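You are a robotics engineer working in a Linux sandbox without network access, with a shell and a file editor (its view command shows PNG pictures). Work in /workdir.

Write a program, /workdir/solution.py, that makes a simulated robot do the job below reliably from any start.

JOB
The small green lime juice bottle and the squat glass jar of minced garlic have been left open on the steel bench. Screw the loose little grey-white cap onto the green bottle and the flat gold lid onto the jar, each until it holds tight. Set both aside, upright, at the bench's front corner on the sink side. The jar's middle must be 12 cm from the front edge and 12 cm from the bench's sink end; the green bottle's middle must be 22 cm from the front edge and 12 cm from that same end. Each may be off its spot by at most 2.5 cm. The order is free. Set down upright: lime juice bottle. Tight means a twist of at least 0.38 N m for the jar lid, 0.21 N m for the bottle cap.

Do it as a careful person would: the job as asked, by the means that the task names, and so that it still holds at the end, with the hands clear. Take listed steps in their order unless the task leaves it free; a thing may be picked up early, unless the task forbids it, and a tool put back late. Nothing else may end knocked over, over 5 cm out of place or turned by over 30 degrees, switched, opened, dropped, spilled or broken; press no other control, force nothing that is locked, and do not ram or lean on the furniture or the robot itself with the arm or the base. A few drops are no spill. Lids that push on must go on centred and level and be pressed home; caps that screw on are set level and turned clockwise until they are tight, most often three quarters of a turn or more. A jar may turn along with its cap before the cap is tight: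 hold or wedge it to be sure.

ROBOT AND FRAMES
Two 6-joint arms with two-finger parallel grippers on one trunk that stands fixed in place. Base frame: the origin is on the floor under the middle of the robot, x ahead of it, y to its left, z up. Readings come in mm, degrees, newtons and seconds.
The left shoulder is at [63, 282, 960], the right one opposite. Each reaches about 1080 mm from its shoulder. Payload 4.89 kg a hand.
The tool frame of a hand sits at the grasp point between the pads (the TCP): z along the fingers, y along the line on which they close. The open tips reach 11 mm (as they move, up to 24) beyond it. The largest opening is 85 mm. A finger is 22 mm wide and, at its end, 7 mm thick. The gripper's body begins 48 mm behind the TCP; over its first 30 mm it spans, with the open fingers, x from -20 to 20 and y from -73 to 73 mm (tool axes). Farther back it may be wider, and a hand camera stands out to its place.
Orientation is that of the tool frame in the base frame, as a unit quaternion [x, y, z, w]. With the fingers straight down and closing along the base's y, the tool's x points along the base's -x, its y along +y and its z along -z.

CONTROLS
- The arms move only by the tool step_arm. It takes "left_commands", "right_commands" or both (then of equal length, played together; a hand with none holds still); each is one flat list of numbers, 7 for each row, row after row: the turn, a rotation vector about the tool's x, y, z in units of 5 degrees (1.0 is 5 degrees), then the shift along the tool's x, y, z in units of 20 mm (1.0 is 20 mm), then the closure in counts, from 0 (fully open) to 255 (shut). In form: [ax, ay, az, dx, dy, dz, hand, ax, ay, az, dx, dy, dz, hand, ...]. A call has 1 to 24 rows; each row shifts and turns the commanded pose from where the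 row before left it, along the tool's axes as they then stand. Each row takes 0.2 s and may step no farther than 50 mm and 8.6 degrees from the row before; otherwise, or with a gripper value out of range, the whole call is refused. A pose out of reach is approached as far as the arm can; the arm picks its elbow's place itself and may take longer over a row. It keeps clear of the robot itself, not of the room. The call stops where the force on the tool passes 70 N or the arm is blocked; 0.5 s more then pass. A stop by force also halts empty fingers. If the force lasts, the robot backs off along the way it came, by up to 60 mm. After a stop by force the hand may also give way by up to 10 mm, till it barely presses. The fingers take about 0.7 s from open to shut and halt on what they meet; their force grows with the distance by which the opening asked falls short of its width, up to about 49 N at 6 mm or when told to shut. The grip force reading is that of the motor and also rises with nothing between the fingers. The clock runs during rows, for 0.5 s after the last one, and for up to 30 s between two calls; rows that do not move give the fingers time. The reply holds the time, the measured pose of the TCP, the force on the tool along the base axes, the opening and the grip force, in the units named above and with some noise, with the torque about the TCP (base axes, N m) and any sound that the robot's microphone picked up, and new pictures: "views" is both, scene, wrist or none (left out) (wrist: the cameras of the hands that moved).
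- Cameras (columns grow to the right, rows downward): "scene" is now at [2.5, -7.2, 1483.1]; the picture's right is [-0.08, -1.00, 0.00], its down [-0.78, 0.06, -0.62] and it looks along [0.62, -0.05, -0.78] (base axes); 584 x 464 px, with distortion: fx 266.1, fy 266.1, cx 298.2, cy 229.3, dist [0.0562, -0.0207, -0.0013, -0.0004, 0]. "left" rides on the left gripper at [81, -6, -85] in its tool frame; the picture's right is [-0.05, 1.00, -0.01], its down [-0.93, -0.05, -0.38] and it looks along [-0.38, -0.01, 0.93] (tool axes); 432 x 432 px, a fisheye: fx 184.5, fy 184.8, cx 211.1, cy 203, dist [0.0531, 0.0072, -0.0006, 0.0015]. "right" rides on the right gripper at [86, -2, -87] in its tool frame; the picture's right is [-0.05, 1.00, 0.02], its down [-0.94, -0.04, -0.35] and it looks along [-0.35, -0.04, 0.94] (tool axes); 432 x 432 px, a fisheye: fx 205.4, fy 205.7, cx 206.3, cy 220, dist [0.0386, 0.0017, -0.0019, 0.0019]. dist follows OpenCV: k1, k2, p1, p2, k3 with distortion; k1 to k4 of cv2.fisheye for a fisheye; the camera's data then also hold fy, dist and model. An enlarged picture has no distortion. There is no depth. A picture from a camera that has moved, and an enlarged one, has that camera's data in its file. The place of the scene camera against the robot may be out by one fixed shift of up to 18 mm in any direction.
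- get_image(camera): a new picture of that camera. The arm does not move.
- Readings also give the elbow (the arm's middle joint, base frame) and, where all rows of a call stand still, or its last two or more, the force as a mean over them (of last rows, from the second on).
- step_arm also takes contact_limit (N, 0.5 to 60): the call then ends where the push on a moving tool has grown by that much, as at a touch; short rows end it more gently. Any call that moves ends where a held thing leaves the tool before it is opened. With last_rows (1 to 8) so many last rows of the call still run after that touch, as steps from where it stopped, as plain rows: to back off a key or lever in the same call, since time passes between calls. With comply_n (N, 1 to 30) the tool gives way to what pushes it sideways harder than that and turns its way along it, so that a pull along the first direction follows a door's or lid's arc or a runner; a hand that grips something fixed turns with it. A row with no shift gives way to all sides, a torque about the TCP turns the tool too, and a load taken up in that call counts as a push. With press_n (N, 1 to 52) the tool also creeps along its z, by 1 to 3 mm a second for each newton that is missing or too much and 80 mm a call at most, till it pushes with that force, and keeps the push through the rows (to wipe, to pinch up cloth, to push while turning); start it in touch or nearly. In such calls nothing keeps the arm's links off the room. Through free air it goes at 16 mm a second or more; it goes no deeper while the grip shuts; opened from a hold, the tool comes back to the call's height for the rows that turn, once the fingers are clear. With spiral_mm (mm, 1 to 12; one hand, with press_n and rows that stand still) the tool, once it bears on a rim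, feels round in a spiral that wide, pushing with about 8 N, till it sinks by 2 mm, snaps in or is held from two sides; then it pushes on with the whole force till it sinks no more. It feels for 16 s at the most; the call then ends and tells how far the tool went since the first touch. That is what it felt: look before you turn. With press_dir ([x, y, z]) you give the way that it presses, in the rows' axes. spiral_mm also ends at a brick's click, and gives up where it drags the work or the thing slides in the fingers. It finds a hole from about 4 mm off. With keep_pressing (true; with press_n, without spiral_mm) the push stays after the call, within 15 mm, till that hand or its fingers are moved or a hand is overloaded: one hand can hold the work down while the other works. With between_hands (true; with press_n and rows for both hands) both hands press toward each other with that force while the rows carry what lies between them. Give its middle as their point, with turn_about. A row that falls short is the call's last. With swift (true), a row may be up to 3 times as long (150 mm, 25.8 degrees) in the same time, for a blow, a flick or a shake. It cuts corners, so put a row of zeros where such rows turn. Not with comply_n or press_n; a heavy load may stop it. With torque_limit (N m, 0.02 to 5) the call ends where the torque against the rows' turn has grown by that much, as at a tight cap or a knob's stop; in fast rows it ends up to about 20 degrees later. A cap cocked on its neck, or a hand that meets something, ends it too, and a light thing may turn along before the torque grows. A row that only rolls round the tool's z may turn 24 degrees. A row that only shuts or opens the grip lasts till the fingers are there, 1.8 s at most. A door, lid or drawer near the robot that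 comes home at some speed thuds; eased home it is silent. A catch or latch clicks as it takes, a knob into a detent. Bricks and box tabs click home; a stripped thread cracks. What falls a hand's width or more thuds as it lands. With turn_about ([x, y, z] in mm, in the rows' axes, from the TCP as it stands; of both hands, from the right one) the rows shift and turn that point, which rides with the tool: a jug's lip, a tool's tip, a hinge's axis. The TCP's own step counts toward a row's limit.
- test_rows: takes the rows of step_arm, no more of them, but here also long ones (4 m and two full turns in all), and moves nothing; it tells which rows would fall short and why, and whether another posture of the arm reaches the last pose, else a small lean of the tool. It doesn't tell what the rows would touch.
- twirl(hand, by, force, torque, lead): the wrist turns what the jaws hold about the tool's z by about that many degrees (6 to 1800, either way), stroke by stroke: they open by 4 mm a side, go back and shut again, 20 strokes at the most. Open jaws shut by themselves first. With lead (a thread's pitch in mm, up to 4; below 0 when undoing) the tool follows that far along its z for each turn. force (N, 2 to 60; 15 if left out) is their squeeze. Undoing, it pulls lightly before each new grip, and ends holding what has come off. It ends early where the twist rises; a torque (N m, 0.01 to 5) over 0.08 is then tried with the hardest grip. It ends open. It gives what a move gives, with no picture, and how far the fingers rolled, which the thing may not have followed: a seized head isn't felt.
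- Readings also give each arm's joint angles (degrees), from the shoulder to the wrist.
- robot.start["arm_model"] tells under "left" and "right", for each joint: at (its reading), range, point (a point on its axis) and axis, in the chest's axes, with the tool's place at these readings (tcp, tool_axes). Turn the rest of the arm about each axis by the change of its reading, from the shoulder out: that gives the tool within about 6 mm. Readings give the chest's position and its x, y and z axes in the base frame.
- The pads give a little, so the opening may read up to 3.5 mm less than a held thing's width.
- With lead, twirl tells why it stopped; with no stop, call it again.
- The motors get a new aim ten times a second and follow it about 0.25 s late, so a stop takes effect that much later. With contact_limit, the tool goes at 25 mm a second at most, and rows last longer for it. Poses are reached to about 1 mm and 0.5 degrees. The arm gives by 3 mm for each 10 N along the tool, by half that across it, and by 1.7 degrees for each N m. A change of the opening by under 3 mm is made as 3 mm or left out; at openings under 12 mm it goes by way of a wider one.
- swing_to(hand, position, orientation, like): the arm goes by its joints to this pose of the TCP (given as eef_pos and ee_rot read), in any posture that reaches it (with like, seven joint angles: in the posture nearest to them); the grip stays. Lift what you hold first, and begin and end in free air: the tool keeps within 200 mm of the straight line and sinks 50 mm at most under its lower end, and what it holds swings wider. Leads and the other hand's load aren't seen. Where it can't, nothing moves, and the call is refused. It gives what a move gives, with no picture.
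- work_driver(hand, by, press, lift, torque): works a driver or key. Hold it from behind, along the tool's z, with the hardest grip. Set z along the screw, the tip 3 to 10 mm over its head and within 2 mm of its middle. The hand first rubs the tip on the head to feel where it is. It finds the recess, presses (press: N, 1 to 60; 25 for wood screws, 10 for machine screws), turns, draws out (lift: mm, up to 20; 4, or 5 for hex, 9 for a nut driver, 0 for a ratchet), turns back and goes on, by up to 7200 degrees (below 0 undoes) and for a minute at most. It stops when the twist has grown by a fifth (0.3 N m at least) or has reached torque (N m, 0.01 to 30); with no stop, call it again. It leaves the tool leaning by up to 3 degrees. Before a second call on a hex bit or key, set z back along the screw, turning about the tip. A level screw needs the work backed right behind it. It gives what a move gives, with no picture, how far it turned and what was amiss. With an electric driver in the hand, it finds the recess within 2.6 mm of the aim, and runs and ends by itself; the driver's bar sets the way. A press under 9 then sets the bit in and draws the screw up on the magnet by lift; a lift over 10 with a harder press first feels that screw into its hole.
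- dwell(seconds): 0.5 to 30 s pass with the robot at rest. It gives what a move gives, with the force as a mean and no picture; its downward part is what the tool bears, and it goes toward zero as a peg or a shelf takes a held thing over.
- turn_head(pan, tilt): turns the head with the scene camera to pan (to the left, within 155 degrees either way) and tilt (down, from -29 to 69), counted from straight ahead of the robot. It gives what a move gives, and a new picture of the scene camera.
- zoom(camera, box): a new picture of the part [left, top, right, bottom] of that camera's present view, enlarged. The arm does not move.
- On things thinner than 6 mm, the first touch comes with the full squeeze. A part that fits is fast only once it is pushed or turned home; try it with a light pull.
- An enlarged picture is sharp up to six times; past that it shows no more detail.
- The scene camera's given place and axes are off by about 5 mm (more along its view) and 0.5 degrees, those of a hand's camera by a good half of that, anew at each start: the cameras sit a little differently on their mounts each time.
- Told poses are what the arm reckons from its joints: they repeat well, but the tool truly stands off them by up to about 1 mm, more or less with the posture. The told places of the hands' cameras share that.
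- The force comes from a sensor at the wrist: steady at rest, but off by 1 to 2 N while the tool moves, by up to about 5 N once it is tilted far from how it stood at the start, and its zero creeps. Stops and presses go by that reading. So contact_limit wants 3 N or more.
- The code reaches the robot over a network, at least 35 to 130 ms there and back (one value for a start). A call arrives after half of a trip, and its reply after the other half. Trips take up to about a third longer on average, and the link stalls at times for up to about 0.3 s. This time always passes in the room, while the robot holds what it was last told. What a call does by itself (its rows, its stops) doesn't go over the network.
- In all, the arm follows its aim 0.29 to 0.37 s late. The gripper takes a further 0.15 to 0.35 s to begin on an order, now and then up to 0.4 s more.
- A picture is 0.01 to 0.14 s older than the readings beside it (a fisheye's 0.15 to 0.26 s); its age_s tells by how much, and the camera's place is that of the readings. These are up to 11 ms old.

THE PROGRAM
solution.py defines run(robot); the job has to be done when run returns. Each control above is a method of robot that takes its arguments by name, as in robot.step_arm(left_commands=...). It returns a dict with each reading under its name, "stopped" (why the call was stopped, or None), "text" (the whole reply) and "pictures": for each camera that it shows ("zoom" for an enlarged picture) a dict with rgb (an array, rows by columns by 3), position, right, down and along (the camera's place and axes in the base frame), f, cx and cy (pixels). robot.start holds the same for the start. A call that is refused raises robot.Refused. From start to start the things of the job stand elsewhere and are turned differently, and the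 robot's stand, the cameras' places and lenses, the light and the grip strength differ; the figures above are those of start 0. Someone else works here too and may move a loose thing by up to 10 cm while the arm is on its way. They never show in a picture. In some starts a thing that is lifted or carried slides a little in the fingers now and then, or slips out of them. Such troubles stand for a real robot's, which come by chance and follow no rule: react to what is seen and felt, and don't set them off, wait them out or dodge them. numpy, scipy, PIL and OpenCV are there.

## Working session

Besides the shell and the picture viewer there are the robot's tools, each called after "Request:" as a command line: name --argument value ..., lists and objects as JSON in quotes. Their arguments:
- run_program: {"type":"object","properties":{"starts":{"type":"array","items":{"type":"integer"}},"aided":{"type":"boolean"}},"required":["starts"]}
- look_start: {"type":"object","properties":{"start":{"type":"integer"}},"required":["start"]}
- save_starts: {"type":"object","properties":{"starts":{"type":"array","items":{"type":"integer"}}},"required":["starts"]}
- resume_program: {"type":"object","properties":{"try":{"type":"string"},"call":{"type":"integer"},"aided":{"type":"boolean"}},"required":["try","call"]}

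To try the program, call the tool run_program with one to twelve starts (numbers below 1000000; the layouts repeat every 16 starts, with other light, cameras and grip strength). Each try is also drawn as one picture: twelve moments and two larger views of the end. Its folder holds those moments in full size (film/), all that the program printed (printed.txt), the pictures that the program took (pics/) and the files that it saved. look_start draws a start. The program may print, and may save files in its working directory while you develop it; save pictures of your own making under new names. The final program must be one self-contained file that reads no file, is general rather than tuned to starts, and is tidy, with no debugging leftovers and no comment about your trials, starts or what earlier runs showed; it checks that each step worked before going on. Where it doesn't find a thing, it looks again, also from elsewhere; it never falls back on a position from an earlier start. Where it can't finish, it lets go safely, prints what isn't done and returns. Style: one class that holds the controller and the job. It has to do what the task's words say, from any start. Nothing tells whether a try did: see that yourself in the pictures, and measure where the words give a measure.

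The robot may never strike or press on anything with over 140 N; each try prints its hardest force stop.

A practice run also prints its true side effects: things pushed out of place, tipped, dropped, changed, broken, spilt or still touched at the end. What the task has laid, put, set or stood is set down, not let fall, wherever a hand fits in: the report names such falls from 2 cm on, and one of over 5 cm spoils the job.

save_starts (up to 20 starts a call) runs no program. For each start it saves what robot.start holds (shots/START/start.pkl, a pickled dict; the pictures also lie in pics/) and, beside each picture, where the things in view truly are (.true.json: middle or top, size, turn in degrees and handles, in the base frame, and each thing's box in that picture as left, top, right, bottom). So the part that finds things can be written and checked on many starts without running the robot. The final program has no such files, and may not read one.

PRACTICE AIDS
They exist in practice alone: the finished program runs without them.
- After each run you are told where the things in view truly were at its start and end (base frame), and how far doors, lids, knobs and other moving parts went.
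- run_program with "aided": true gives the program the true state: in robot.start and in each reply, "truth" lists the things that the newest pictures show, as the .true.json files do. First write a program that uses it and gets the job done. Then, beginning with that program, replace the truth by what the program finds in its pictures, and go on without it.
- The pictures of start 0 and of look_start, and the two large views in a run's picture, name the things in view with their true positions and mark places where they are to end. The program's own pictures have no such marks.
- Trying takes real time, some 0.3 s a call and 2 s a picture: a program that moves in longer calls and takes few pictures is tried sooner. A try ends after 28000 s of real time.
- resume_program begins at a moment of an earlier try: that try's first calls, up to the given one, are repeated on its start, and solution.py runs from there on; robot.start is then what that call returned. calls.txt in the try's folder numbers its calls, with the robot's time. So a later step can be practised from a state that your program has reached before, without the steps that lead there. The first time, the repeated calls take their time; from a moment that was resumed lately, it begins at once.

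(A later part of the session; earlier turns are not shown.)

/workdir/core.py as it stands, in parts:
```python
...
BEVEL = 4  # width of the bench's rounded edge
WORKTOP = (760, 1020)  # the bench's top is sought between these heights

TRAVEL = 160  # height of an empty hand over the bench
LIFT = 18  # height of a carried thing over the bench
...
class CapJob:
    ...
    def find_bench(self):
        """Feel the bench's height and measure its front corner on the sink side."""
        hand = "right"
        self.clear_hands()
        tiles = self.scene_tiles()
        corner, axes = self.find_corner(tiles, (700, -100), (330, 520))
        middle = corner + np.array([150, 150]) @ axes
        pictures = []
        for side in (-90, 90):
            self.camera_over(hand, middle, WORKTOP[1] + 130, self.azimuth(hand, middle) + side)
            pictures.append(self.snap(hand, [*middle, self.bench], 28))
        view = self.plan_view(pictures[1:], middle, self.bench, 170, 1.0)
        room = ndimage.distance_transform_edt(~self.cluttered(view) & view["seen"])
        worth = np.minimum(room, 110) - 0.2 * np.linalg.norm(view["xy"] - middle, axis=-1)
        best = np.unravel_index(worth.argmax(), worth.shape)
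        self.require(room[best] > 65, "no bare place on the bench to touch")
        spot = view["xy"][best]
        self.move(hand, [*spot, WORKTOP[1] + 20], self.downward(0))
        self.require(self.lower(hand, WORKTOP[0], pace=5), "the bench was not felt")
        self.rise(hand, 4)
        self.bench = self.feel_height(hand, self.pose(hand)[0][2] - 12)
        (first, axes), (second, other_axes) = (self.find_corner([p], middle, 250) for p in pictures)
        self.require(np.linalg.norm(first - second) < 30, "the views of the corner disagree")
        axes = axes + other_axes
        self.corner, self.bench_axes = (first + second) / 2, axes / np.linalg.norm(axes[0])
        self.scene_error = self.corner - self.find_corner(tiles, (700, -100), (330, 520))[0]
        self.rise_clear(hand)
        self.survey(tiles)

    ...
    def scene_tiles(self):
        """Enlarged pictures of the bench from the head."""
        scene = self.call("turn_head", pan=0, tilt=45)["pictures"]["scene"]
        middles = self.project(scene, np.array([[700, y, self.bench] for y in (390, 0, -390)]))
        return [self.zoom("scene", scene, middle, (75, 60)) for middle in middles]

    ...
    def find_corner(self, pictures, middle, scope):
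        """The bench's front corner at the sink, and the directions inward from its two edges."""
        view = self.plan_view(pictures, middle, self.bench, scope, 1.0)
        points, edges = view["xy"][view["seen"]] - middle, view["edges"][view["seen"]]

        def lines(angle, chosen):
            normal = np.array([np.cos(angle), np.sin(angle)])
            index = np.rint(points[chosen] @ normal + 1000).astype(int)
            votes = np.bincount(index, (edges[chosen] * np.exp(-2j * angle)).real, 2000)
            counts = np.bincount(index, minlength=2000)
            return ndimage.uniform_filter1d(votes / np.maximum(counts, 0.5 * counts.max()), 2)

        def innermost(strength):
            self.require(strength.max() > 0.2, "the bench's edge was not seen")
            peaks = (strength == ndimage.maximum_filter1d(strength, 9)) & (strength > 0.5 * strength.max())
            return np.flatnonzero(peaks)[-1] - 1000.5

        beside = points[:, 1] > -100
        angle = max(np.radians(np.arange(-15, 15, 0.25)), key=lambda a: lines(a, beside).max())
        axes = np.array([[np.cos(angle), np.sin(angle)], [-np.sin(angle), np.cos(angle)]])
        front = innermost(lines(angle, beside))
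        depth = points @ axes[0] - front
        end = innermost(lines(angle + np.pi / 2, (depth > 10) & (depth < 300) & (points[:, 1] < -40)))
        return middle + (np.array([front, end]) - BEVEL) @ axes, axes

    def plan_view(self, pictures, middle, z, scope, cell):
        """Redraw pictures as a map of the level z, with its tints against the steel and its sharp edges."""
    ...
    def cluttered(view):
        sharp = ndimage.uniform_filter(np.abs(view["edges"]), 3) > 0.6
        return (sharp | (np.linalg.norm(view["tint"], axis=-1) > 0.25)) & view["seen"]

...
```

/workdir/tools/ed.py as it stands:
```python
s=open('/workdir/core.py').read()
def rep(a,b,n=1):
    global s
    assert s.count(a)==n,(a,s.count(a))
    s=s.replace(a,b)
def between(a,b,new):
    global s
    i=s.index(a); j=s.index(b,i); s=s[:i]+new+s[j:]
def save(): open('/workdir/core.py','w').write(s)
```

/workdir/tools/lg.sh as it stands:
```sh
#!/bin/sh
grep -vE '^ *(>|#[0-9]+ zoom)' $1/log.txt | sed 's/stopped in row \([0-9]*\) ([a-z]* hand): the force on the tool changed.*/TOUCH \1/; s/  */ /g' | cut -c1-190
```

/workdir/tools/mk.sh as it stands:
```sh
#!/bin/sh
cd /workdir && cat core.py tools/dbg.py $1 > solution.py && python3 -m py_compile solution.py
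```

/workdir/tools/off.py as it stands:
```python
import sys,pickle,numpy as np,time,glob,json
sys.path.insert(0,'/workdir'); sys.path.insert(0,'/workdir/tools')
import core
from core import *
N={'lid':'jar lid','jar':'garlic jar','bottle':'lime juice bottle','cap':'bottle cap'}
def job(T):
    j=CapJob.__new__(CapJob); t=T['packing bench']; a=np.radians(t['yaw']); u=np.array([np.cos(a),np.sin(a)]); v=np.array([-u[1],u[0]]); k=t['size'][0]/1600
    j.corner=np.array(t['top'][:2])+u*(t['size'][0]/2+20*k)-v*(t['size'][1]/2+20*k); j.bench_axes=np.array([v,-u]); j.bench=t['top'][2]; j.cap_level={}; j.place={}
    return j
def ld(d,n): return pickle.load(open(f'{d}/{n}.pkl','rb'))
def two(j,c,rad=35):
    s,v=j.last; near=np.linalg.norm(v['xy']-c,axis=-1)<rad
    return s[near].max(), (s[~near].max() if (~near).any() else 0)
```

```bash
cd /workdir && for s in 16 19 24 25; do echo "== $s"; tools/lg.sh runs/015_start$s | awk '/feel_rim/{f=1} f{print} /< seat/{exit}' | grep -E 'pinpoint|measure|cap_in_hand|T jar|T garlic|seat|grasp|TOUCH' | tail -45 | cut -c1-150; done
```

```text
== 16
 < cap_in_hand left lid [ 4.34 0.09 24.45] place [666.63 -26.69] err [-75.37, -81.69]
 T jar lid [742.0, 55.0, 929.0] yaw 142.0 tilt 0 [924.0, 934.0] 
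 #65 t130 l 10 {'contact_limit': 3} [741.9, 54.7, 941.8] yaw 71.4 F [-0.7, 1.0, -0.3] M [-0.14, -0.09, 0.0] w 54.0 TOUCH 6
 T jar lid [742.0, 55.0, 926.0] yaw 142.0 tilt 0 [921.0, 931.0] 
 T jar lid [742.0, 55.0, 929.0] yaw 142.0 tilt 0 [924.0, 934.0] 
 T jar lid [742.0, 56.0, 929.0] yaw 142.0 tilt 1 [924.0, 935.0] 
 #68 t134 l 10 {'contact_limit': 3} [741.7, 55.5, 941.7] yaw 72.0 F [0.1, 1.0, 0.4] M [-0.14, 0.01, 0.01] w 54.0 TOUCH 6
 T jar lid [742.0, 56.0, 926.0] yaw 142.0 tilt 1 [921.0, 932.0] 
 T jar lid [742.0, 56.0, 930.0] yaw 142.0 tilt 1 [924.0, 935.0] 
 T jar lid [741.0, 55.0, 930.0] yaw 142.0 tilt 0 [924.0, 935.0] 
 #71 t138 l 10 {'contact_limit': 3} [740.8, 54.2, 941.6] yaw 72.0 F [-0.4, 0.8, 0.2] M [-0.12, -0.06, 0.01] w 54.0 TOUCH 7
 T jar lid [741.0, 54.0, 926.0] yaw 142.0 tilt 0 [921.0, 931.0] 
 T jar lid [741.0, 54.0, 929.0] yaw 142.0 tilt 0 [924.0, 934.0] 
 T jar lid [743.0, 55.0, 930.0] yaw 142.0 tilt 0 [925.0, 935.0] 
 #74 t141 l 10 {'contact_limit': 3} [742.9, 55.1, 941.5] yaw 71.4 F [-0.2, 0.6, 0.1] M [-0.07, -0.04, 0.01] w 54.0 TOUCH 7
 T jar lid [743.0, 55.0, 926.0] yaw 142.0 tilt 0 [921.0, 931.0] 
 T jar lid [743.0, 55.0, 930.0] yaw 142.0 tilt 0 [925.0, 935.0] 
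 T jar lid [743.0, 54.0, 930.0] yaw 142.0 tilt 0 [925.0, 935.0] 
 #77 t145 l 10 {'contact_limit': 3} [742.2, 53.9, 941.7] yaw 71.4 F [-0.1, 0.7, 0.2] M [-0.1, 0.01, 0.01] w 54.0 TOUCH 6
 T jar lid [742.0, 54.0, 926.0] yaw 142.0 tilt 0 [921.0, 931.0] 
 T jar lid [742.0, 54.0, 929.0] yaw 142.0 tilt 0 [924.0, 934.0] 
 T jar lid [741.0, 55.0, 929.0] yaw 142.0 tilt 1 [924.0, 935.0] 
 #80 t148 l 9 {'contact_limit': 3} [741.3, 55.0, 941.8] yaw 72.0 F [-0.1, 0.5, 1.0] M [-0.07, -0.02, 0.0] w 54.0 TOUCH 6
 T jar lid [741.0, 55.0, 926.0] yaw 142.0 tilt 1 [921.0, 932.0] 
 T jar lid [741.0, 55.0, 929.0] yaw 142.0 tilt 1 [924.0, 935.0] 
 T jar lid [742.0, 56.0, 929.0] yaw 142.0 tilt 0 [924.0, 935.0] 
 #83 t152 l 10 {'contact_limit': 3} [742.2, 55.8, 941.5] yaw 72.0 F [-0.6, 0.3, 0.4] M [-0.06, -0.1, 0.02] w 54.0 TOUCH 6
 T jar lid [742.0, 56.0, 926.0] yaw 142.0 tilt 0 [921.0, 931.0] 
 T jar lid [742.0, 56.0, 930.0] yaw 142.0 tilt 0 [925.0, 935.0] 
 T jar lid [740.0, 56.0, 930.0] yaw 142.0 tilt 0 [925.0, 935.0] 
 #86 t155 l 10 {'contact_limit': 3} [740.2, 55.7, 941.6] yaw 72.0 F [-0.1, 0.6, 1.0] M [-0.07, -0.01, 0.0] w 54.0 TOUCH 6
 T jar lid [740.0, 56.0, 926.0] yaw 142.0 tilt 0 [921.0, 931.0] 
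 T jar lid [740.0, 57.0, 930.0] yaw 142.0 tilt 0 [925.0, 935.0] 
 T jar lid [741.0, 57.0, 930.0] yaw 142.0 tilt 0 [925.0, 935.0] 
 #89 t158 l 10 {'contact_limit': 3} [741.5, 56.6, 941.5] yaw 71.4 F [-0.4, 0.5, 0.8] M [-0.06, -0.05, 0.01] w 54.0 TOUCH 6
 T jar lid [742.0, 57.0, 926.0] yaw 142.0 tilt 0 [921.0, 931.0] 
 T jar lid [741.0, 57.0, 929.0] yaw 142.0 tilt 0 [924.0, 935.0] 
 T jar lid [743.0, 55.0, 929.0] yaw 142.0 tilt 1 [924.0, 935.0] 
 #92 t162 l 10 {'contact_limit': 3} [743.6, 54.3, 941.9] yaw 71.4 F [0.4, 0.6, 0.1] M [-0.09, 0.07, 0.02] w 54.0 TOUCH 7
 T jar lid [744.0, 54.0, 926.0] yaw 142.0 tilt 1 [921.0, 932.0] 
 T jar lid [744.0, 54.0, 929.0] yaw 142.0 tilt 1 [924.0, 935.0] 
 T jar lid [742.0, 53.0, 929.0] yaw 142.0 tilt 0 [924.0, 935.0] 
 #95 t166 l 10 {'contact_limit': 3} [741.4, 53.1, 937.4] yaw 72.0 F [-0.5, 1.2, 1.0] M [-0.13, -0.13, 0.02] w 54.0 TOUCH 9
 T jar lid [741.0, 53.0, 922.0] yaw 142.0 tilt 0 [917.0, 927.0] 
 < seat left jar place [741.31 52.83] err [0.31, -0.17]
== 19
 < pinpoint left lid place [ 668.85 -120.72] err [0.85, 0.28]
 #66 t133 l 22 {'contact_limit': 4} [669.2, -121.0, 901.6] yaw -131.6 F [-0.4, 0.3, 0.2] M [-0.06, -0.06, -0.02] w 74.4 TOUCH 22
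 < grasp left lid 20.19458341133793 place [ 668.85 -120.72] err [0.85, 0.28]
 < cap_in_hand left lid [ 1.08 0.66 25.65] place [ 668.85 -120.72] err [0.85, 0.28]
 T jar lid [668.0, -121.0, 910.0] yaw -101.0 tilt 0 [904.0, 915.0] 
 T jar lid [755.0, 161.0, 910.0] yaw -89.0 tilt 0 [905.0, 916.0] 
 T jar lid [755.0, 161.0, 946.0] yaw -89.0 tilt 0 [940.0, 952.0] 
 < measure left jar [798.54 225.68] place [798.05 227.19] err [0.05, 1.19]
 T jar lid [797.0, 225.0, 946.0] yaw 108.0 tilt 0 [940.0, 952.0] 
 T jar lid [798.0, 228.0, 945.0] yaw 116.0 tilt 1 [939.0, 951.0] 
 < cap_in_hand left lid [ 1.68 0.62 25.95] place [ 668.85 -120.72] err [-129.15, -348.72]
 T jar lid [798.0, 228.0, 942.0] yaw 116.0 tilt 0 [936.0, 948.0] 
 #78 t153 l 10 {'contact_limit': 3} [798.4, 228.2, 955.2] yaw 85.2 F [-0.6, 0.3, 1.1] M [-0.04, -0.07, -0.02] w 53.9 TOUCH 6
 T jar lid [798.0, 228.0, 939.0] yaw 116.0 tilt 1 [933.0, 945.0] 
 T jar lid [798.0, 228.0, 942.0] yaw 116.0 tilt 1 [936.0, 948.0] 
 T jar lid [797.0, 228.0, 942.0] yaw 116.0 tilt 0 [936.0, 948.0] 
 #81 t156 l 10 {'contact_limit': 3} [797.8, 228.1, 955.5] yaw 85.7 F [-0.6, -0.3, 0.1] M [0.05, -0.08, -0.01] w 53.9 TOUCH 5
 T jar lid [797.0, 228.0, 939.0] yaw 116.0 tilt 0 [934.0, 945.0] 
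 T jar lid [797.0, 228.0, 941.0] yaw 116.0 tilt 0 [936.0, 947.0] 
 T jar lid [798.0, 229.0, 941.0] yaw 116.0 tilt 0 [936.0, 947.0] 
 #84 t160 l 10 {'contact_limit': 3} [798.8, 229.2, 955.4] yaw 85.7 F [-0.7, 0.0, 0.0] M [0.01, -0.12, 0.0] w 53.9 TOUCH 6
 T jar lid [798.0, 229.0, 939.0] yaw 116.0 tilt 0 [934.0, 945.0] 
 T jar lid [798.0, 228.0, 942.0] yaw 116.0 tilt 0 [936.0, 948.0] 
 T jar lid [798.0, 227.0, 942.0] yaw 116.0 tilt 0 [936.0, 948.0] 
 #87 t163 l 10 {'contact_limit': 3} [798.8, 227.8, 955.4] yaw 85.2 F [-0.2, 0.5, -0.3] M [-0.09, -0.04, -0.02] w 53.9 TOUCH 6
 T jar lid [799.0, 227.0, 939.0] yaw 116.0 tilt 0 [933.0, 945.0] 
 T jar lid [798.0, 227.0, 941.0] yaw 116.0 tilt 0 [936.0, 947.0] 
 T jar lid [797.0, 228.0, 942.0] yaw 116.0 tilt 0 [937.0, 948.0] 
 #90 t167 l 10 {'contact_limit': 3} [797.3, 228.8, 955.3] yaw 85.2 F [-0.6, 1.0, 0.4] M [-0.15, -0.1, -0.02] w 53.9 TOUCH 5
 T garlic jar [797.0, 226.0, 910.0] yaw 128.0 tilt 0 [886.0, 934.0] 
 T jar lid [797.0, 228.0, 939.0] yaw 116.0 tilt 0 [934.0, 945.0] 
 T jar lid [797.0, 228.0, 942.0] yaw 116.0 tilt 0 [936.0, 948.0] 
 T jar lid [798.0, 226.0, 942.0] yaw 116.0 tilt 0 [936.0, 948.0] 
 #93 t170 l 10 {'contact_limit': 3} [798.3, 226.8, 955.4] yaw 85.2 F [0.2, 0.3, -0.3] M [-0.02, 0.02, -0.01] w 53.9 TOUCH 6
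 T jar lid [798.0, 226.0, 939.0] yaw 116.0 tilt 0 [934.0, 945.0] 
 T jar lid [798.0, 226.0, 941.0] yaw 116.0 tilt 0 [936.0, 947.0] 
 T jar lid [799.0, 228.0, 942.0] yaw 116.0 tilt 0 [937.0, 948.0] 
 #96 t174 l 10 {'contact_limit': 3} [799.4, 228.8, 955.1] yaw 85.2 F [-0.4, 0.1, 0.0] M [-0.02, -0.02, -0.01] w 53.9 TOUCH 6
 T jar lid [799.0, 228.0, 939.0] yaw 116.0 tilt 0 [933.0, 945.0] 
 T jar lid [799.0, 228.0, 942.0] yaw 116.0 tilt 0 [937.0, 948.0] 
 T jar lid [797.0, 227.0, 942.0] yaw 116.0 tilt 1 [936.0, 948.0] 
 #99 t178 l 10 {'contact_limit': 3} [797.2, 227.9, 951.1] yaw 85.7 F [0.0, -0.1, 0.2] M [0.08, 0.03, 0.0] w 53.9 TOUCH 8
 T garlic jar [797.0, 227.0, 910.0] yaw 128.0 tilt 0 [886.0, 934.0] 
 T jar lid [797.0, 227.0, 935.0] yaw 116.0 tilt 1 [929.0, 941.0] 
 < seat left jar place [797.15 227.45] err [0.15, 0.45]
== 24
 < measure left jar [662.56 156.36] place [664.33 156.76] err [1.33, 0.76]
 < measure left jar [665.34 156.98] place [664.33 156.76] err [1.33, 0.76]
 < pinpoint left jar place [663.95 156.67] err [0.95, 0.67]
 < measure left lid [ 655.83 -106.04] place [ 654.38 -107.56] err [0.38, -0.56]
 < measure left lid [ 652.54 -106.6 ] place [ 654.38 -107.56] err [0.38, -0.56]
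 < pinpoint left lid place [ 654.19 -106.32] err [0.19, 0.68]
 #53 t110 l 22 {'contact_limit': 4} [654.0, -106.4, 924.3] yaw -131.8 F [-0.2, -0.1, 1.2] M [0.0, -0.07, 0.01] w 74.9 TOUCH 22
 T jar lid [653.0, -106.0, 914.0] yaw -37.0 tilt 0 [909.0, 920.0] 
 < grasp left lid 20.738037746716714 place [ 654.19 -106.32] err [1.19, -0.32]
 < cap_in_hand left lid [-1.98 1.08 27. ] place [ 654.19 -106.32] err [1.19, -0.32]
 T jar lid [653.0, -106.0, 932.0] yaw -37.0 tilt 0 [927.0, 938.0] 
 T jar lid [630.0, 88.0, 932.0] yaw -18.0 tilt 0 [926.0, 938.0] 
 T jar lid [630.0, 88.0, 970.0] yaw -18.0 tilt 0 [965.0, 976.0] 
 < measure left jar [665.82 157.09] place [663.95 156.67] err [0.95, 0.67]
 T jar lid [664.0, 158.0, 970.0] yaw 172.0 tilt 0 [964.0, 976.0] 
 < cap_in_hand left lid [-1.49 1.07 27.15] place [ 654.19 -106.32] err [-9.81, -264.32]
 T jar lid [664.0, 158.0, 966.0] yaw 172.0 tilt 0 [960.0, 972.0] 
 #64 t128 l 10 {'contact_limit': 3} [664.5, 157.1, 979.0] yaw 76.4 F [-0.2, 0.2, 0.6] M [-0.05, -0.04, 0.04] w 53.0 TOUCH 6
 T jar lid [664.0, 157.0, 963.0] yaw 172.0 tilt 0 [957.0, 969.0] 
 T jar lid [663.0, 157.0, 966.0] yaw 172.0 tilt 0 [960.0, 972.0] 
 T jar lid [664.0, 158.0, 966.0] yaw 172.0 tilt 0 [960.0, 972.0] 
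 #67 t132 l 10 {'contact_limit': 3} [663.9, 156.9, 979.0] yaw 76.4 F [-0.4, 0.4, 0.6] M [-0.06, -0.07, 0.03] w 53.0 TOUCH 6
 T jar lid [664.0, 157.0, 963.0] yaw 172.0 tilt 0 [957.0, 969.0] 
 T jar lid [664.0, 157.0, 966.0] yaw 172.0 tilt 0 [960.0, 972.0] 
 T jar lid [665.0, 157.0, 966.0] yaw 172.0 tilt 0 [960.0, 972.0] 
 #70 t135 l 10 {'contact_limit': 3} [665.1, 156.6, 979.2] yaw 76.4 F [-0.3, -0.1, 0.4] M [-0.02, -0.06, 0.04] w 53.0 TOUCH 6
 T jar lid [665.0, 157.0, 963.0] yaw 172.0 tilt 0 [957.0, 969.0] 
 T jar lid [665.0, 157.0, 966.0] yaw 172.0 tilt 0 [960.0, 972.0] 
 T jar lid [665.0, 158.0, 966.0] yaw 172.0 tilt 0 [960.0, 972.0] 
 #73 t139 l 10 {'contact_limit': 3} [665.3, 157.4, 979.0] yaw 76.9 F [-0.3, -0.6, 0.2] M [0.06, -0.04, 0.03] w 53.0 TOUCH 6
 T jar lid [665.0, 158.0, 963.0] yaw 172.0 tilt 0 [957.0, 969.0] 
 T jar lid [665.0, 159.0, 966.0] yaw 172.0 tilt 0 [960.0, 972.0] 
 T jar lid [664.0, 159.0, 966.0] yaw 172.0 tilt 0 [960.0, 971.0] 
 #76 t142 l 10 {'contact_limit': 3} [664.3, 158.1, 979.3] yaw 76.5 F [0.0, 0.1, 0.5] M [-0.04, -0.03, 0.02] w 53.0 TOUCH 6
 T jar lid [664.0, 159.0, 963.0] yaw 172.0 tilt 0 [957.0, 969.0] 
 T jar lid [664.0, 159.0, 966.0] yaw 172.0 tilt 0 [960.0, 972.0] 
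 T jar lid [664.0, 157.0, 966.0] yaw 172.0 tilt 0 [960.0, 972.0] 
 #79 t147 l 10 {'contact_limit': 3} [664.6, 156.0, 974.4] yaw 76.6 F [-0.1, 0.1, 0.2] M [0.02, -0.07, 0.03] w 53.0 TOUCH 10
 T garlic jar [665.0, 157.0, 933.0] yaw 49.0 tilt 0 [909.0, 958.0] 
 T jar lid [665.0, 157.0, 959.0] yaw 172.0 tilt 0 [953.0, 964.0] 
 < seat left jar place [664.52 155.68] err [-0.48, -1.32]
== 25
 #55 t110 l 22 {'contact_limit': 4} [693.8, -62.5, 933.2] yaw -117.4 F [0.4, 0.8, 1.5] M [-0.13, 0.05, -0.02] w 74.9 TOUCH 22
 < grasp left lid 20.52909090909077 place [693.75 -62.73] err [0.75, 1.27]
 < cap_in_hand left lid [-3.88 4.85 27.3 ] place [693.75 -62.73] err [0.75, 1.27]
 T jar lid [693.0, -64.0, 942.0] yaw -140.0 tilt 0 [936.0, 947.0] 
 T jar lid [727.0, 117.0, 942.0] yaw -88.0 tilt 0 [936.0, 948.0] 
 T jar lid [727.0, 117.0, 979.0] yaw -88.0 tilt 0 [974.0, 985.0] 
 < measure left jar [690.69 190.25] place [686.03 190.01] err [1.03, 1.01]
 T jar lid [685.0, 191.0, 979.0] yaw 55.0 tilt 0 [974.0, 985.0] 
 < cap_in_hand left lid [-3.3 4.79 27.75] place [693.75 -62.73] err [8.75, -253.73]
 T jar lid [685.0, 191.0, 975.0] yaw 55.0 tilt 0 [970.0, 981.0] 
 #66 t128 l 10 {'contact_limit': 3} [685.2, 190.2, 987.9] yaw 80.0 F [0.3, 0.5, 1.2] M [-0.07, 0.06, 0.01] w 55.3 TOUCH 6
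 T jar lid [685.0, 191.0, 972.0] yaw 55.0 tilt 0 [967.0, 978.0] 
 T jar lid [685.0, 191.0, 975.0] yaw 55.0 tilt 0 [970.0, 981.0] 
 #69 t131 l 10 {'contact_limit': 3} [685.2, 189.5, 987.8] yaw 80.0 F [0.4, 0.8, 0.5] M [-0.13, 0.05, -0.01] w 55.3 TOUCH 6
 T garlic jar [686.0, 189.0, 942.0] yaw -174.0 tilt 0 [918.0, 967.0] 
 T jar lid [685.0, 190.0, 972.0] yaw 55.0 tilt 0 [967.0, 978.0] 
 T jar lid [685.0, 190.0, 975.0] yaw 55.0 tilt 0 [970.0, 981.0] 
 T jar lid [685.0, 191.0, 975.0] yaw 55.0 tilt 0 [970.0, 981.0] 
 #72 t135 l 10 {'contact_limit': 3} [685.2, 190.7, 987.9] yaw 80.0 F [0.3, 0.8, 0.4] M [-0.12, 0.04, -0.01] w 55.3 TOUCH 6
 T jar lid [685.0, 191.0, 972.0] yaw 55.0 tilt 0 [967.0, 978.0] 
 T jar lid [685.0, 191.0, 975.0] yaw 55.0 tilt 0 [970.0, 981.0] 
 T jar lid [684.0, 191.0, 975.0] yaw 55.0 tilt 0 [970.0, 981.0] 
 #75 t139 l 10 {'contact_limit': 3} [684.0, 190.4, 988.2] yaw 80.0 F [0.5, 0.5, 1.0] M [-0.1, 0.03, 0.0] w 55.3 TOUCH 6
 T jar lid [684.0, 191.0, 972.0] yaw 55.0 tilt 0 [967.0, 978.0] 
 T jar lid [684.0, 191.0, 975.0] yaw 55.0 tilt 0 [969.0, 981.0] 
 T jar lid [686.0, 191.0, 975.0] yaw 55.0 tilt 0 [969.0, 981.0] 
 #78 t142 l 10 {'contact_limit': 3} [686.3, 190.6, 988.0] yaw 79.4 F [-0.5, 0.2, 0.4] M [-0.04, -0.03, -0.02] w 55.3 TOUCH 6
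 T jar lid [686.0, 191.0, 972.0] yaw 55.0 tilt 0 [967.0, 978.0] 
 T jar lid [686.0, 191.0, 975.0] yaw 55.0 tilt 0 [969.0, 981.0] 
 T jar lid [686.0, 190.0, 975.0] yaw 55.0 tilt 0 [969.0, 981.0] 
 #81 t146 l 10 {'contact_limit': 3} [686.3, 189.5, 988.1] yaw 80.0 F [0.3, 0.8, 0.1] M [-0.11, 0.06, -0.01] w 55.3 TOUCH 6
 T jar lid [686.0, 190.0, 972.0] yaw 55.0 tilt 0 [967.0, 978.0] 
 T jar lid [686.0, 190.0, 975.0] yaw 55.0 tilt 0 [969.0, 981.0] 
 T jar lid [684.0, 190.0, 975.0] yaw 55.0 tilt 0 [970.0, 981.0] 
 #84 t150 l 10 {'contact_limit': 3} [684.4, 189.4, 987.9] yaw 80.0 F [0.6, 1.0, 1.0] M [-0.14, 0.09, -0.03] w 55.3 TOUCH 6
 T jar lid [684.0, 190.0, 972.0] yaw 55.0 tilt 0 [967.0, 978.0] 
 T jar lid [684.0, 190.0, 975.0] yaw 55.0 tilt 0 [970.0, 981.0] 
 T jar lid [684.0, 192.0, 975.0] yaw 55.0 tilt 0 [970.0, 981.0] 
 #87 t153 l 10 {'contact_limit': 3} [684.7, 191.4, 988.2] yaw 80.0 F [0.3, 0.4, 1.0] M [-0.07, 0.03, 0.0] w 55.3 TOUCH 5
 T jar lid [684.0, 192.0, 972.0] yaw 55.0 tilt 0 [967.0, 978.0] 
 T jar lid [684.0, 192.0, 975.0] yaw 55.0 tilt 0 [969.0, 981.0] 
 T jar lid [685.0, 189.0, 975.0] yaw 55.0 tilt 0 [969.0, 980.0] 
 #90 t158 l 10 {'contact_limit': 3} [685.5, 188.3, 983.5] yaw 79.6 F [0.7, 0.5, 1.1] M [-0.1, 0.07, -0.01] w 55.3 TOUCH 10
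 T jar lid [686.0, 189.0, 968.0] yaw 55.0 tilt 0 [962.0, 973.0] 
 < seat left jar place [685.56 188.53] err [-0.44, -0.47]
```

```bash
cd /workdir && tools/lg.sh runs/015_start23 | grep -B14 -A6 'slipped' | head -50; echo; tools/lg.sh runs/015_start18 | grep -B16 -A3 "no longer" | head -50
```

```text
 #49 t99 l 1 [770.0, -2.9, 1051.9] yaw 53.7 F [0.6, 0.3, 0.4] M [-0.06, 0.09, -0.01] w 74.8 
 #50 t102 l 11 [719.8, -64.3, 1051.2] yaw -36.7 F [0.7, 0.0, -0.4] M [-0.01, 0.11, 0.01] w 74.8 
 #51 t103 l 3 [719.4, -64.2, 944.3] yaw -36.6 F [0.9, 0.4, -0.5] M [-0.06, 0.14, 0.0] w 74.8 
 < confirm left lid place [719.68 -64.16] err [-1.32, -0.16]
 #53 t109 l 22 {'contact_limit': 4} [719.0, -63.9, 905.5] yaw -36.5 F [0.6, -0.1, 1.1] M [-0.03, 0.11, 0.01] w 74.8 TOUCH 22
 #54 t110 l 1 [719.0, -64.4, 912.0] yaw -36.6 F [0.2, 0.6, 0.1] M [-0.08, 0.03, -0.01] w 74.8 
 #55 t112 l 1 [719.0, -64.5, 912.2] yaw -36.6 F [0.0, 0.4, 0.1] M [-0.07, 0.01, -0.01] w 56.0 
 T jar lid [720.0, -64.0, 897.0] yaw -97.0 tilt 0 [891.0, 902.0] 
 < grasp left lid 21.1581818181819 place [719.68 -64.16] err [-0.32, -0.16]
 < cap_in_hand left lid [-5.32 -2.17 27.75] place [719.68 -64.16] err [-0.32, -0.16]
 #57 t113 l 2 [719.1, -63.9, 930.2] yaw -36.6 F [0.5, 0.1, -0.4] M [-0.02, 0.07, 0.0] w 56.0 
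 T jar lid [720.0, -64.0, 915.0] yaw -97.0 tilt 0 [909.0, 920.0] 
 #58 t115 l 8 [719.1, 32.1, 929.3] yaw -87.0 F [-0.1, 0.3, -0.2] M [-0.03, -0.01, -0.01] w 0.8 stopped in row 7 (left hand): the held thing left the tool; the commanded pose is now the 
 T jar lid [721.0, 5.0, 897.0] yaw -131.0 tilt 0 [891.0, 902.0] 
 ! carry RuntimeError('the lid slipped out of the fingers')
 ! put_cap_on RuntimeError('the lid slipped out of the fingers')
 #59 t117 l 1 [719.1, 31.9, 929.5] yaw -86.9 F [0.0, -0.2, -0.3] M [0.02, 0.0, 0.0] w 18.8 
 #60 t118 l 5 [718.9, 31.9, 1051.6] yaw -86.9 F [0.7, 0.3, -0.2] M [-0.05, 0.1, 0.0] w 18.8 
 #61 t122 l 13 [429.6, 482.0, 1230.5] yaw 0.2 F [0.8, -0.4, -0.2] M [0.04, 0.1, -0.01] w 85.2 
 < clear_hands 
 < gather jar left place [734.23 130.66] err [-0.77, -0.34]
 #62 t125 l 11 [768.5, 201.8, 1052.2] yaw 67.0 F [1.0, -0.1, 0.6] M [0.01, 0.16, 0.0] w 85.2 

 #35 t75 l 4 [648.7, 216.2, 1044.2] yaw 40.7 F [0.1, 0.6, -0.5] M [-0.07, 0.02, 0.0] w 36.9 
 #36 t76 l 2 [648.9, 216.1, 973.2] yaw 40.9 F [0.2, 0.5, 0.7] M [-0.06, 0.05, 0.02] w 36.9 
 T garlic jar [665.0, 292.0, 906.0] yaw 104.0 tilt 0 [884.0, 929.0] 
 #37 t80 l 17 {'contact_limit': 4} [649.7, 215.2, 939.4] yaw 40.9 F [0.1, 0.9, 0.1] M [-0.12, 0.01, 0.02] w 36.9 
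 T garlic jar [669.0, 312.0, 906.0] yaw 104.0 tilt 0 [884.0, 929.0] 
 ! feel_rim RuntimeError('the fingers felt nothing')
 ! put_cap_on RuntimeError('the fingers felt nothing')
 #38 t81 l 1 [649.7, 215.2, 939.4] yaw 40.9 F [0.3, 0.5, 0.2] M [-0.07, 0.05, 0.01] w 54.9 
 #39 t83 l 4 [649.3, 215.2, 1045.0] yaw 40.9 F [-0.2, -0.3, -0.3] M [0.04, -0.01, -0.01] w 54.9 
 #40 t85 l 9 [429.1, 482.6, 1229.3] yaw 0.3 F [-0.1, -0.4, 0.2] M [0.06, 0.0, 0.01] w 84.8 
 < clear_hands 
 < gather jar left place [648.93 215.97] err [-20.07, -96.03]
 #41 t88 l 9 [678.7, 288.7, 1044.7] yaw 71.0 F [-0.1, -0.2, 0.3] M [-0.02, 0.01, -0.01] w 84.8 
 < glance left jar False place [648.93 215.97] err [-20.07, -96.03]
 #43 t89 l 1 [678.9, 288.9, 1043.8] yaw 70.9 F [0.6, -0.2, -0.2] M [0.02, 0.07, 0.0] w 84.8 
 < glance left jar False place [648.93 215.97] err [-20.07, -96.03]
 ! sight RuntimeError('the jar is no longer where it was')
 ! put_cap_on RuntimeError('the jar is no longer where it was')
 #45 t92 l 9 [429.7, 483.8, 1228.8] yaw -0.2 F [0.1, 0.3, -0.8] M [-0.02, 0.02, 0.02] w 84.8 
 < clear_hands 
 < clear_hands 
```

```bash
cd /workdir && PYTHONPATH=tools python3 - <<'E'
from ed import *
rep('''WORKTOP = (760, 1020)  # the bench's top is sought between these heights
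''','''WORKTOP = (760, 1020)  # the bench's top is sought between these heights
CORNER_AREA = (740, -200), (370, 520)  # middle and half size of the area in which its corner is sought
''')
rep("corner, axes = self.find_corner(tiles, (700, -100), (330, 520))","corner, axes = self.find_corner(tiles, *CORNER_AREA)")
rep('''        (first, axes), (second, other_axes) = (self.find_corner([p], middle, 250) for p in pictures)
''','''        rough = self.find_corner(tiles, *CORNER_AREA)[0]
        (first, axes), (second, other_axes) = (self.find_corner([p], rough + 110, 250) for p in pictures)
''')
rep("self.scene_error = self.corner - self.find_corner(tiles, (700, -100), (330, 520))[0]","self.scene_error = self.corner - rough")
rep("np.array([[700, y, self.bench] for y in (390, 0, -390)])","np.array([[630, y, self.bench] for y in (390, 0, -390)])")
rep('''"""The bench's front corner at the sink, and the directions inward from its two edges."""''','''"""The bench's corner in front and to the right of `middle`, and the directions inward from its edges."""''')
rep('''            return ndimage.uniform_filter1d(votes / np.maximum(counts, 0.5 * counts.max()), 2)
''','''            return ndimage.uniform_filter1d(votes / np.maximum(counts, 0.5 * counts.max()), 2)[:940]
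''')
rep("beside = points[:, 1] > -100","beside = points[:, 1] > -60")
rep("(depth > 10) & (depth < 300) & (points[:, 1] < -40)","(depth > 10) & (depth < 300)")
save()
E
cat > tools/corner.py <<'E'
import sys,re; sys.path.insert(0,'/workdir/tools')
from off import *
np.set_printoptions(precision=0,suppress=True)
for d in sys.argv[1:]:
    ns=sorted(int(re.findall(r'z(\d+)',f)[-1]) for f in glob.glob(d+'/z*.pkl'))[:5]
    P=[ld(d,f'z{n}') for n in ns]; j=job(P[-1]['T']); tiles=[p['pic'] for p in P[:3]]; z=j.bench; j.bench=890
    try:
        c,ax=j.find_corner(tiles,*CORNER_AREA); middle=c+np.array([150,150])@ax
        view=j.plan_view([P[4]['pic']],middle,890,170,1.0)
        room=ndimage.distance_transform_edt(~j.cluttered(view)&view['seen'])
        j.bench=z; rough=j.find_corner(tiles,*CORNER_AREA)[0]
        r=[j.find_corner([p['pic']],rough+110,250) for p in P[3:]]
        print(d[-11:],'room %.0f'%room.max(),rough-j.corner,*[a-j.corner for a,b in r],'%.1f'%np.degrees(r[0][1][0,1]-j.bench_axes[0,1]))
    except Exception as e: print(d,e)
E
python3 tools/corner.py runs/011_start{1,2,3,5,7} runs/012_* runs/015_*
```

```text
/011_start1 room 124 [ -7. -12.] [ 2. -1.] [ 1. -3.] -0.0
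/011_start2 room 163 [ 4. 15.] [2. 0.] [1. 3.] 0.2
/011_start3 room 104 [-4. -9.] [-9.  6.] [-2.  2.] -0.2
/011_start5 room 120 [ 2. 13.] [-5. -1.] [-6.  3.] -0.5
/011_start7 room 119 [ 7. -1.] [ 1. -4.] [ 2. -7.] -0.0
012_start10 room 124 [16.  9.] [  5. -13.] [ 7. -2.] 1.0Traceback (most recent call last):
  File "/workdir/tools/corner.py", line 6, in <module>
    P=[ld(d,f'z{n}') for n in ns]; j=job(P[-1]['T']); tiles=[p['pic'] for p in P[:3]]; z=j.bench; j.bench=890
                                     ~~~^^^^^^^^^^^^
  File "/workdir/tools/off.py", line 7, in job
    j=CapJob.__new__(CapJob); t=T['packing bench']; a=np.radians(t['yaw']); u=np.array([np.cos(a),np.sin(a)]); v=np.array([-u[1],u[0]]); k=t['size'][0]/1600
                                ~^^^^^^^^^^^^^^^^^
KeyError: 'packing bench'
```

```bash
cd /workdir && python3 - <<'E'
s=open('tools/corner.py').read()
s=s.replace("[:5]\n","; last=ld(d,f'z{ns[-1]}')['T']; ns=ns[:5]\n    if 'packing bench' not in last: continue\n").replace("job(P[-1]['T'])","job(last)")
open('tools/corner.py','w').write(s)
E
python3 tools/corner.py runs/012_* runs/015_*; tools/mk.sh
```

```text
012_start10 room 124 [16.  9.] [  5. -13.] [ 7. -2.] 1.0
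012_start11 room 204 [ -5. -24.] [2. 1.] [ 3. -2.] 0.2
012_start12 room 149 [ -8. -15.] [4. 3.] [ 0. -2.] 0.5
012_start13 room 108 [-5.  5.] [-1.  3.] [-5.  6.] -0.2
012_start14 room 105 [ 2. 10.] [ 6. -7.] [ 0. 15.] -0.2
012_start15 room 85 [ 4. 10.] [ 7. -3.] [6. 1.] 0.2
/012_start4 room 119 [-11. -24.] [-1. -3.] [3. 2.] 0.2
/012_start6 room 136 [-12.  -1.] [ 6. -5.] [ 6. -6.] 0.7
/012_start8 room 85 [-10.  -6.] [-0.  2.] [-4.  8.] -0.2
/012_start9 room 152 [16. 16.] [-1. -6.] [ 6. -4.] 0.2
015_start16 room 112 [11. -2.] [5. 0.] [ 7. -6.] 0.5
015_start17 room 155 [4. 3.] [-1. -5.] [ 1. -6.] 0.2
015_start18 room 116 [ -1. -17.] [-0. -5.] [-6.  1.] 0.0
015_start19 room 115 [ -8. -15.] [-3.  3.] [-4.  8.] -0.5
015_start20 room 94 [-12. -23.] [-2. -5.] [2. 0.] 0.5
runs/015_start21 the bench's edge was not seen
015_start22 room 117 [-11. -12.] [ 7. -2.] [ 8. -0.] 0.5
015_start23 room 118 [  7. -36.] [ 6. -2.] [4. 3.] 0.2
015_start24 room 122 [-18.   6.] [-6. -1.] [-3.  2.] -0.2
015_start25 room 112 [-3. -8.] [ 1. -4.] [ 6. -1.] 0.2
015_start26 room 121 [12.  3.] [ 6. -7.] [12. -2.] 0.7
015_start27 room 107 [-16.  15.] [ 5. -1.] [2. 3.] 0.2
```

```bash
cd /workdir && sed -i 's/rough + 110, 250/rough + 130, 250/' core.py && tools/mk.sh && python3 - <<'E'
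import sys,re; sys.path.insert(0,'/workdir/tools')
from off import *
for d in sorted(glob.glob('runs/015_*')+glob.glob('runs/012_*')):
    ns=sorted(int(re.findall(r'z(\d+)',f)[-1]) for f in glob.glob(d+'/z*.pkl'))
    T=ld(d,f'z{ns[-1]}')['T']; t=T.get('packing bench')
    print(d,t['size'],'k=%.3f'%(t['size'][0]/1600), t['top'], open(d+'/printed.txt').read().split('{')[-1].strip()[:70])
E
ls runs/015_start22/film; ls looks* look* 2>/dev/null | head
```

```text
runs/012_start10 [1600.0, 820.0] k=1.000 [937.0, 460.0, 897.0] 'jar': [680.35, -265.58], 'bottle': [779.95, -256.64]}
runs/012_start11 [1639.0, 840.0] k=1.024 [1008.0, 339.0, 917.0] 'jar': [677.11, -375.87], 'bottle': [777.1, -377.18]}
runs/012_start12 [1650.0, 846.0] k=1.031 [976.0, 399.0, 937.0] 'jar': [693.05, -341.05], 'bottle': [792.88, -335.16]}
runs/012_start13 [1548.0, 793.0] k=0.968 [983.0, 225.0, 872.0] 'jar': [616.84, -409.91], 'bottle': [716.29, -420.36]}
runs/012_start14 [1555.0, 797.0] k=0.972 [956.0, 325.0, 881.0] 'jar': [685.04, -359.18], 'bottle': [784.98, -355.69]}
runs/012_start15 [1600.0, 820.0] k=1.000 [956.0, 399.0, 905.0] 'jar': [701.59, -320.86], 'bottle': [801.3, -313.24]}
runs/012_start4 [1600.0, 820.0] k=1.000 [905.0, 356.0, 904.0] 'jar': [607.86, -349.59], 'bottle': [707.85, -348.06]}
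runs/012_start6 [1646.0, 844.0] k=1.029 [944.0, 442.0, 927.0] 'jar': [703.11, -314.87], 'bottle': [802.39, -302.9]}
runs/012_start8 [1600.0, 820.0] k=1.000 [961.0, 336.0, 909.0] 'jar': [625.24, -348.79], 'bottle': [725.15, -352.93]}
runs/012_start9 [1648.0, 845.0] k=1.030 [978.0, 410.0, 918.0] 'jar': [682.67, -329.32], 'bottle': [782.56, -324.74]}
runs/015_start16 [1566.0, 802.0] k=0.979 [894.0, 429.0, 877.0] 'jar': [645.77, -274.73], 'bottle': [745.45, -266.66]}
runs/015_start17 [1553.0, 796.0] k=0.971 [965.0, 306.0, 873.0] 'jar': [679.22, -381.15], 'bottle': [779.19, -378.75]}
runs/015_start18 [1566.0, 803.0] k=0.979 [920.0, 451.0, 884.0] 'jar': [677.01, -257.5], 'bottle': [776.65, -249.0]}
runs/015_start19 [1570.0, 804.0] k=0.981 [974.0, 298.0, 886.0] 'jar': [611.05, -353.21], 'bottle': [710.59, -362.8]}
runs/015_start20 [1600.0, 820.0] k=1.000 [905.0, 356.0, 904.0] 'jar': [606.44, -350.73], 'bottle': [706.4, -348.11]}
runs/015_start21 [1548.0, 794.0] k=0.968 [899.0, 297.0, 867.0] Trouble: no bare place on the bench to touch
Trouble: no bare place on
runs/015_start22 [1646.0, 844.0] k=1.029 [944.0, 442.0, 927.0] 'jar': [704.4, -311.18], 'bottle': [803.7, -299.43]}
runs/015_start23 [1600.0, 820.0] k=1.000 [973.0, 408.0, 891.0] 'jar': [692.71, -301.88], 'bottle': [792.63, -297.73]}
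runs/015_start24 [1600.0, 820.0] k=1.000 [961.0, 336.0, 909.0] 'jar': [622.59, -352.09], 'bottle': [722.54, -355.36]}
runs/015_start25 [1648.0, 845.0] k=1.030 [978.0, 410.0, 918.0] 'jar': [683.38, -326.43], 'bottle': [783.29, -322.29]}
runs/015_start26 [1600.0, 820.0] k=1.000 [937.0, 460.0, 897.0] 'jar': [683.49, -262.34], 'bottle': [783.15, -254.06]}
runs/015_start27 [1639.0, 840.0] k=1.024 [1008.0, 339.0, 917.0] 'jar': [678.45, -374.59], 'bottle': [778.44, -376.12]}
00_0s.png
01_31s.png
02_52s.png
03_79s.png
04_111s.png
05_134s.png
06_168s.png
07_205s.png
08_259s.png
09_327s.png
10_386s.png
11_454s.png
```

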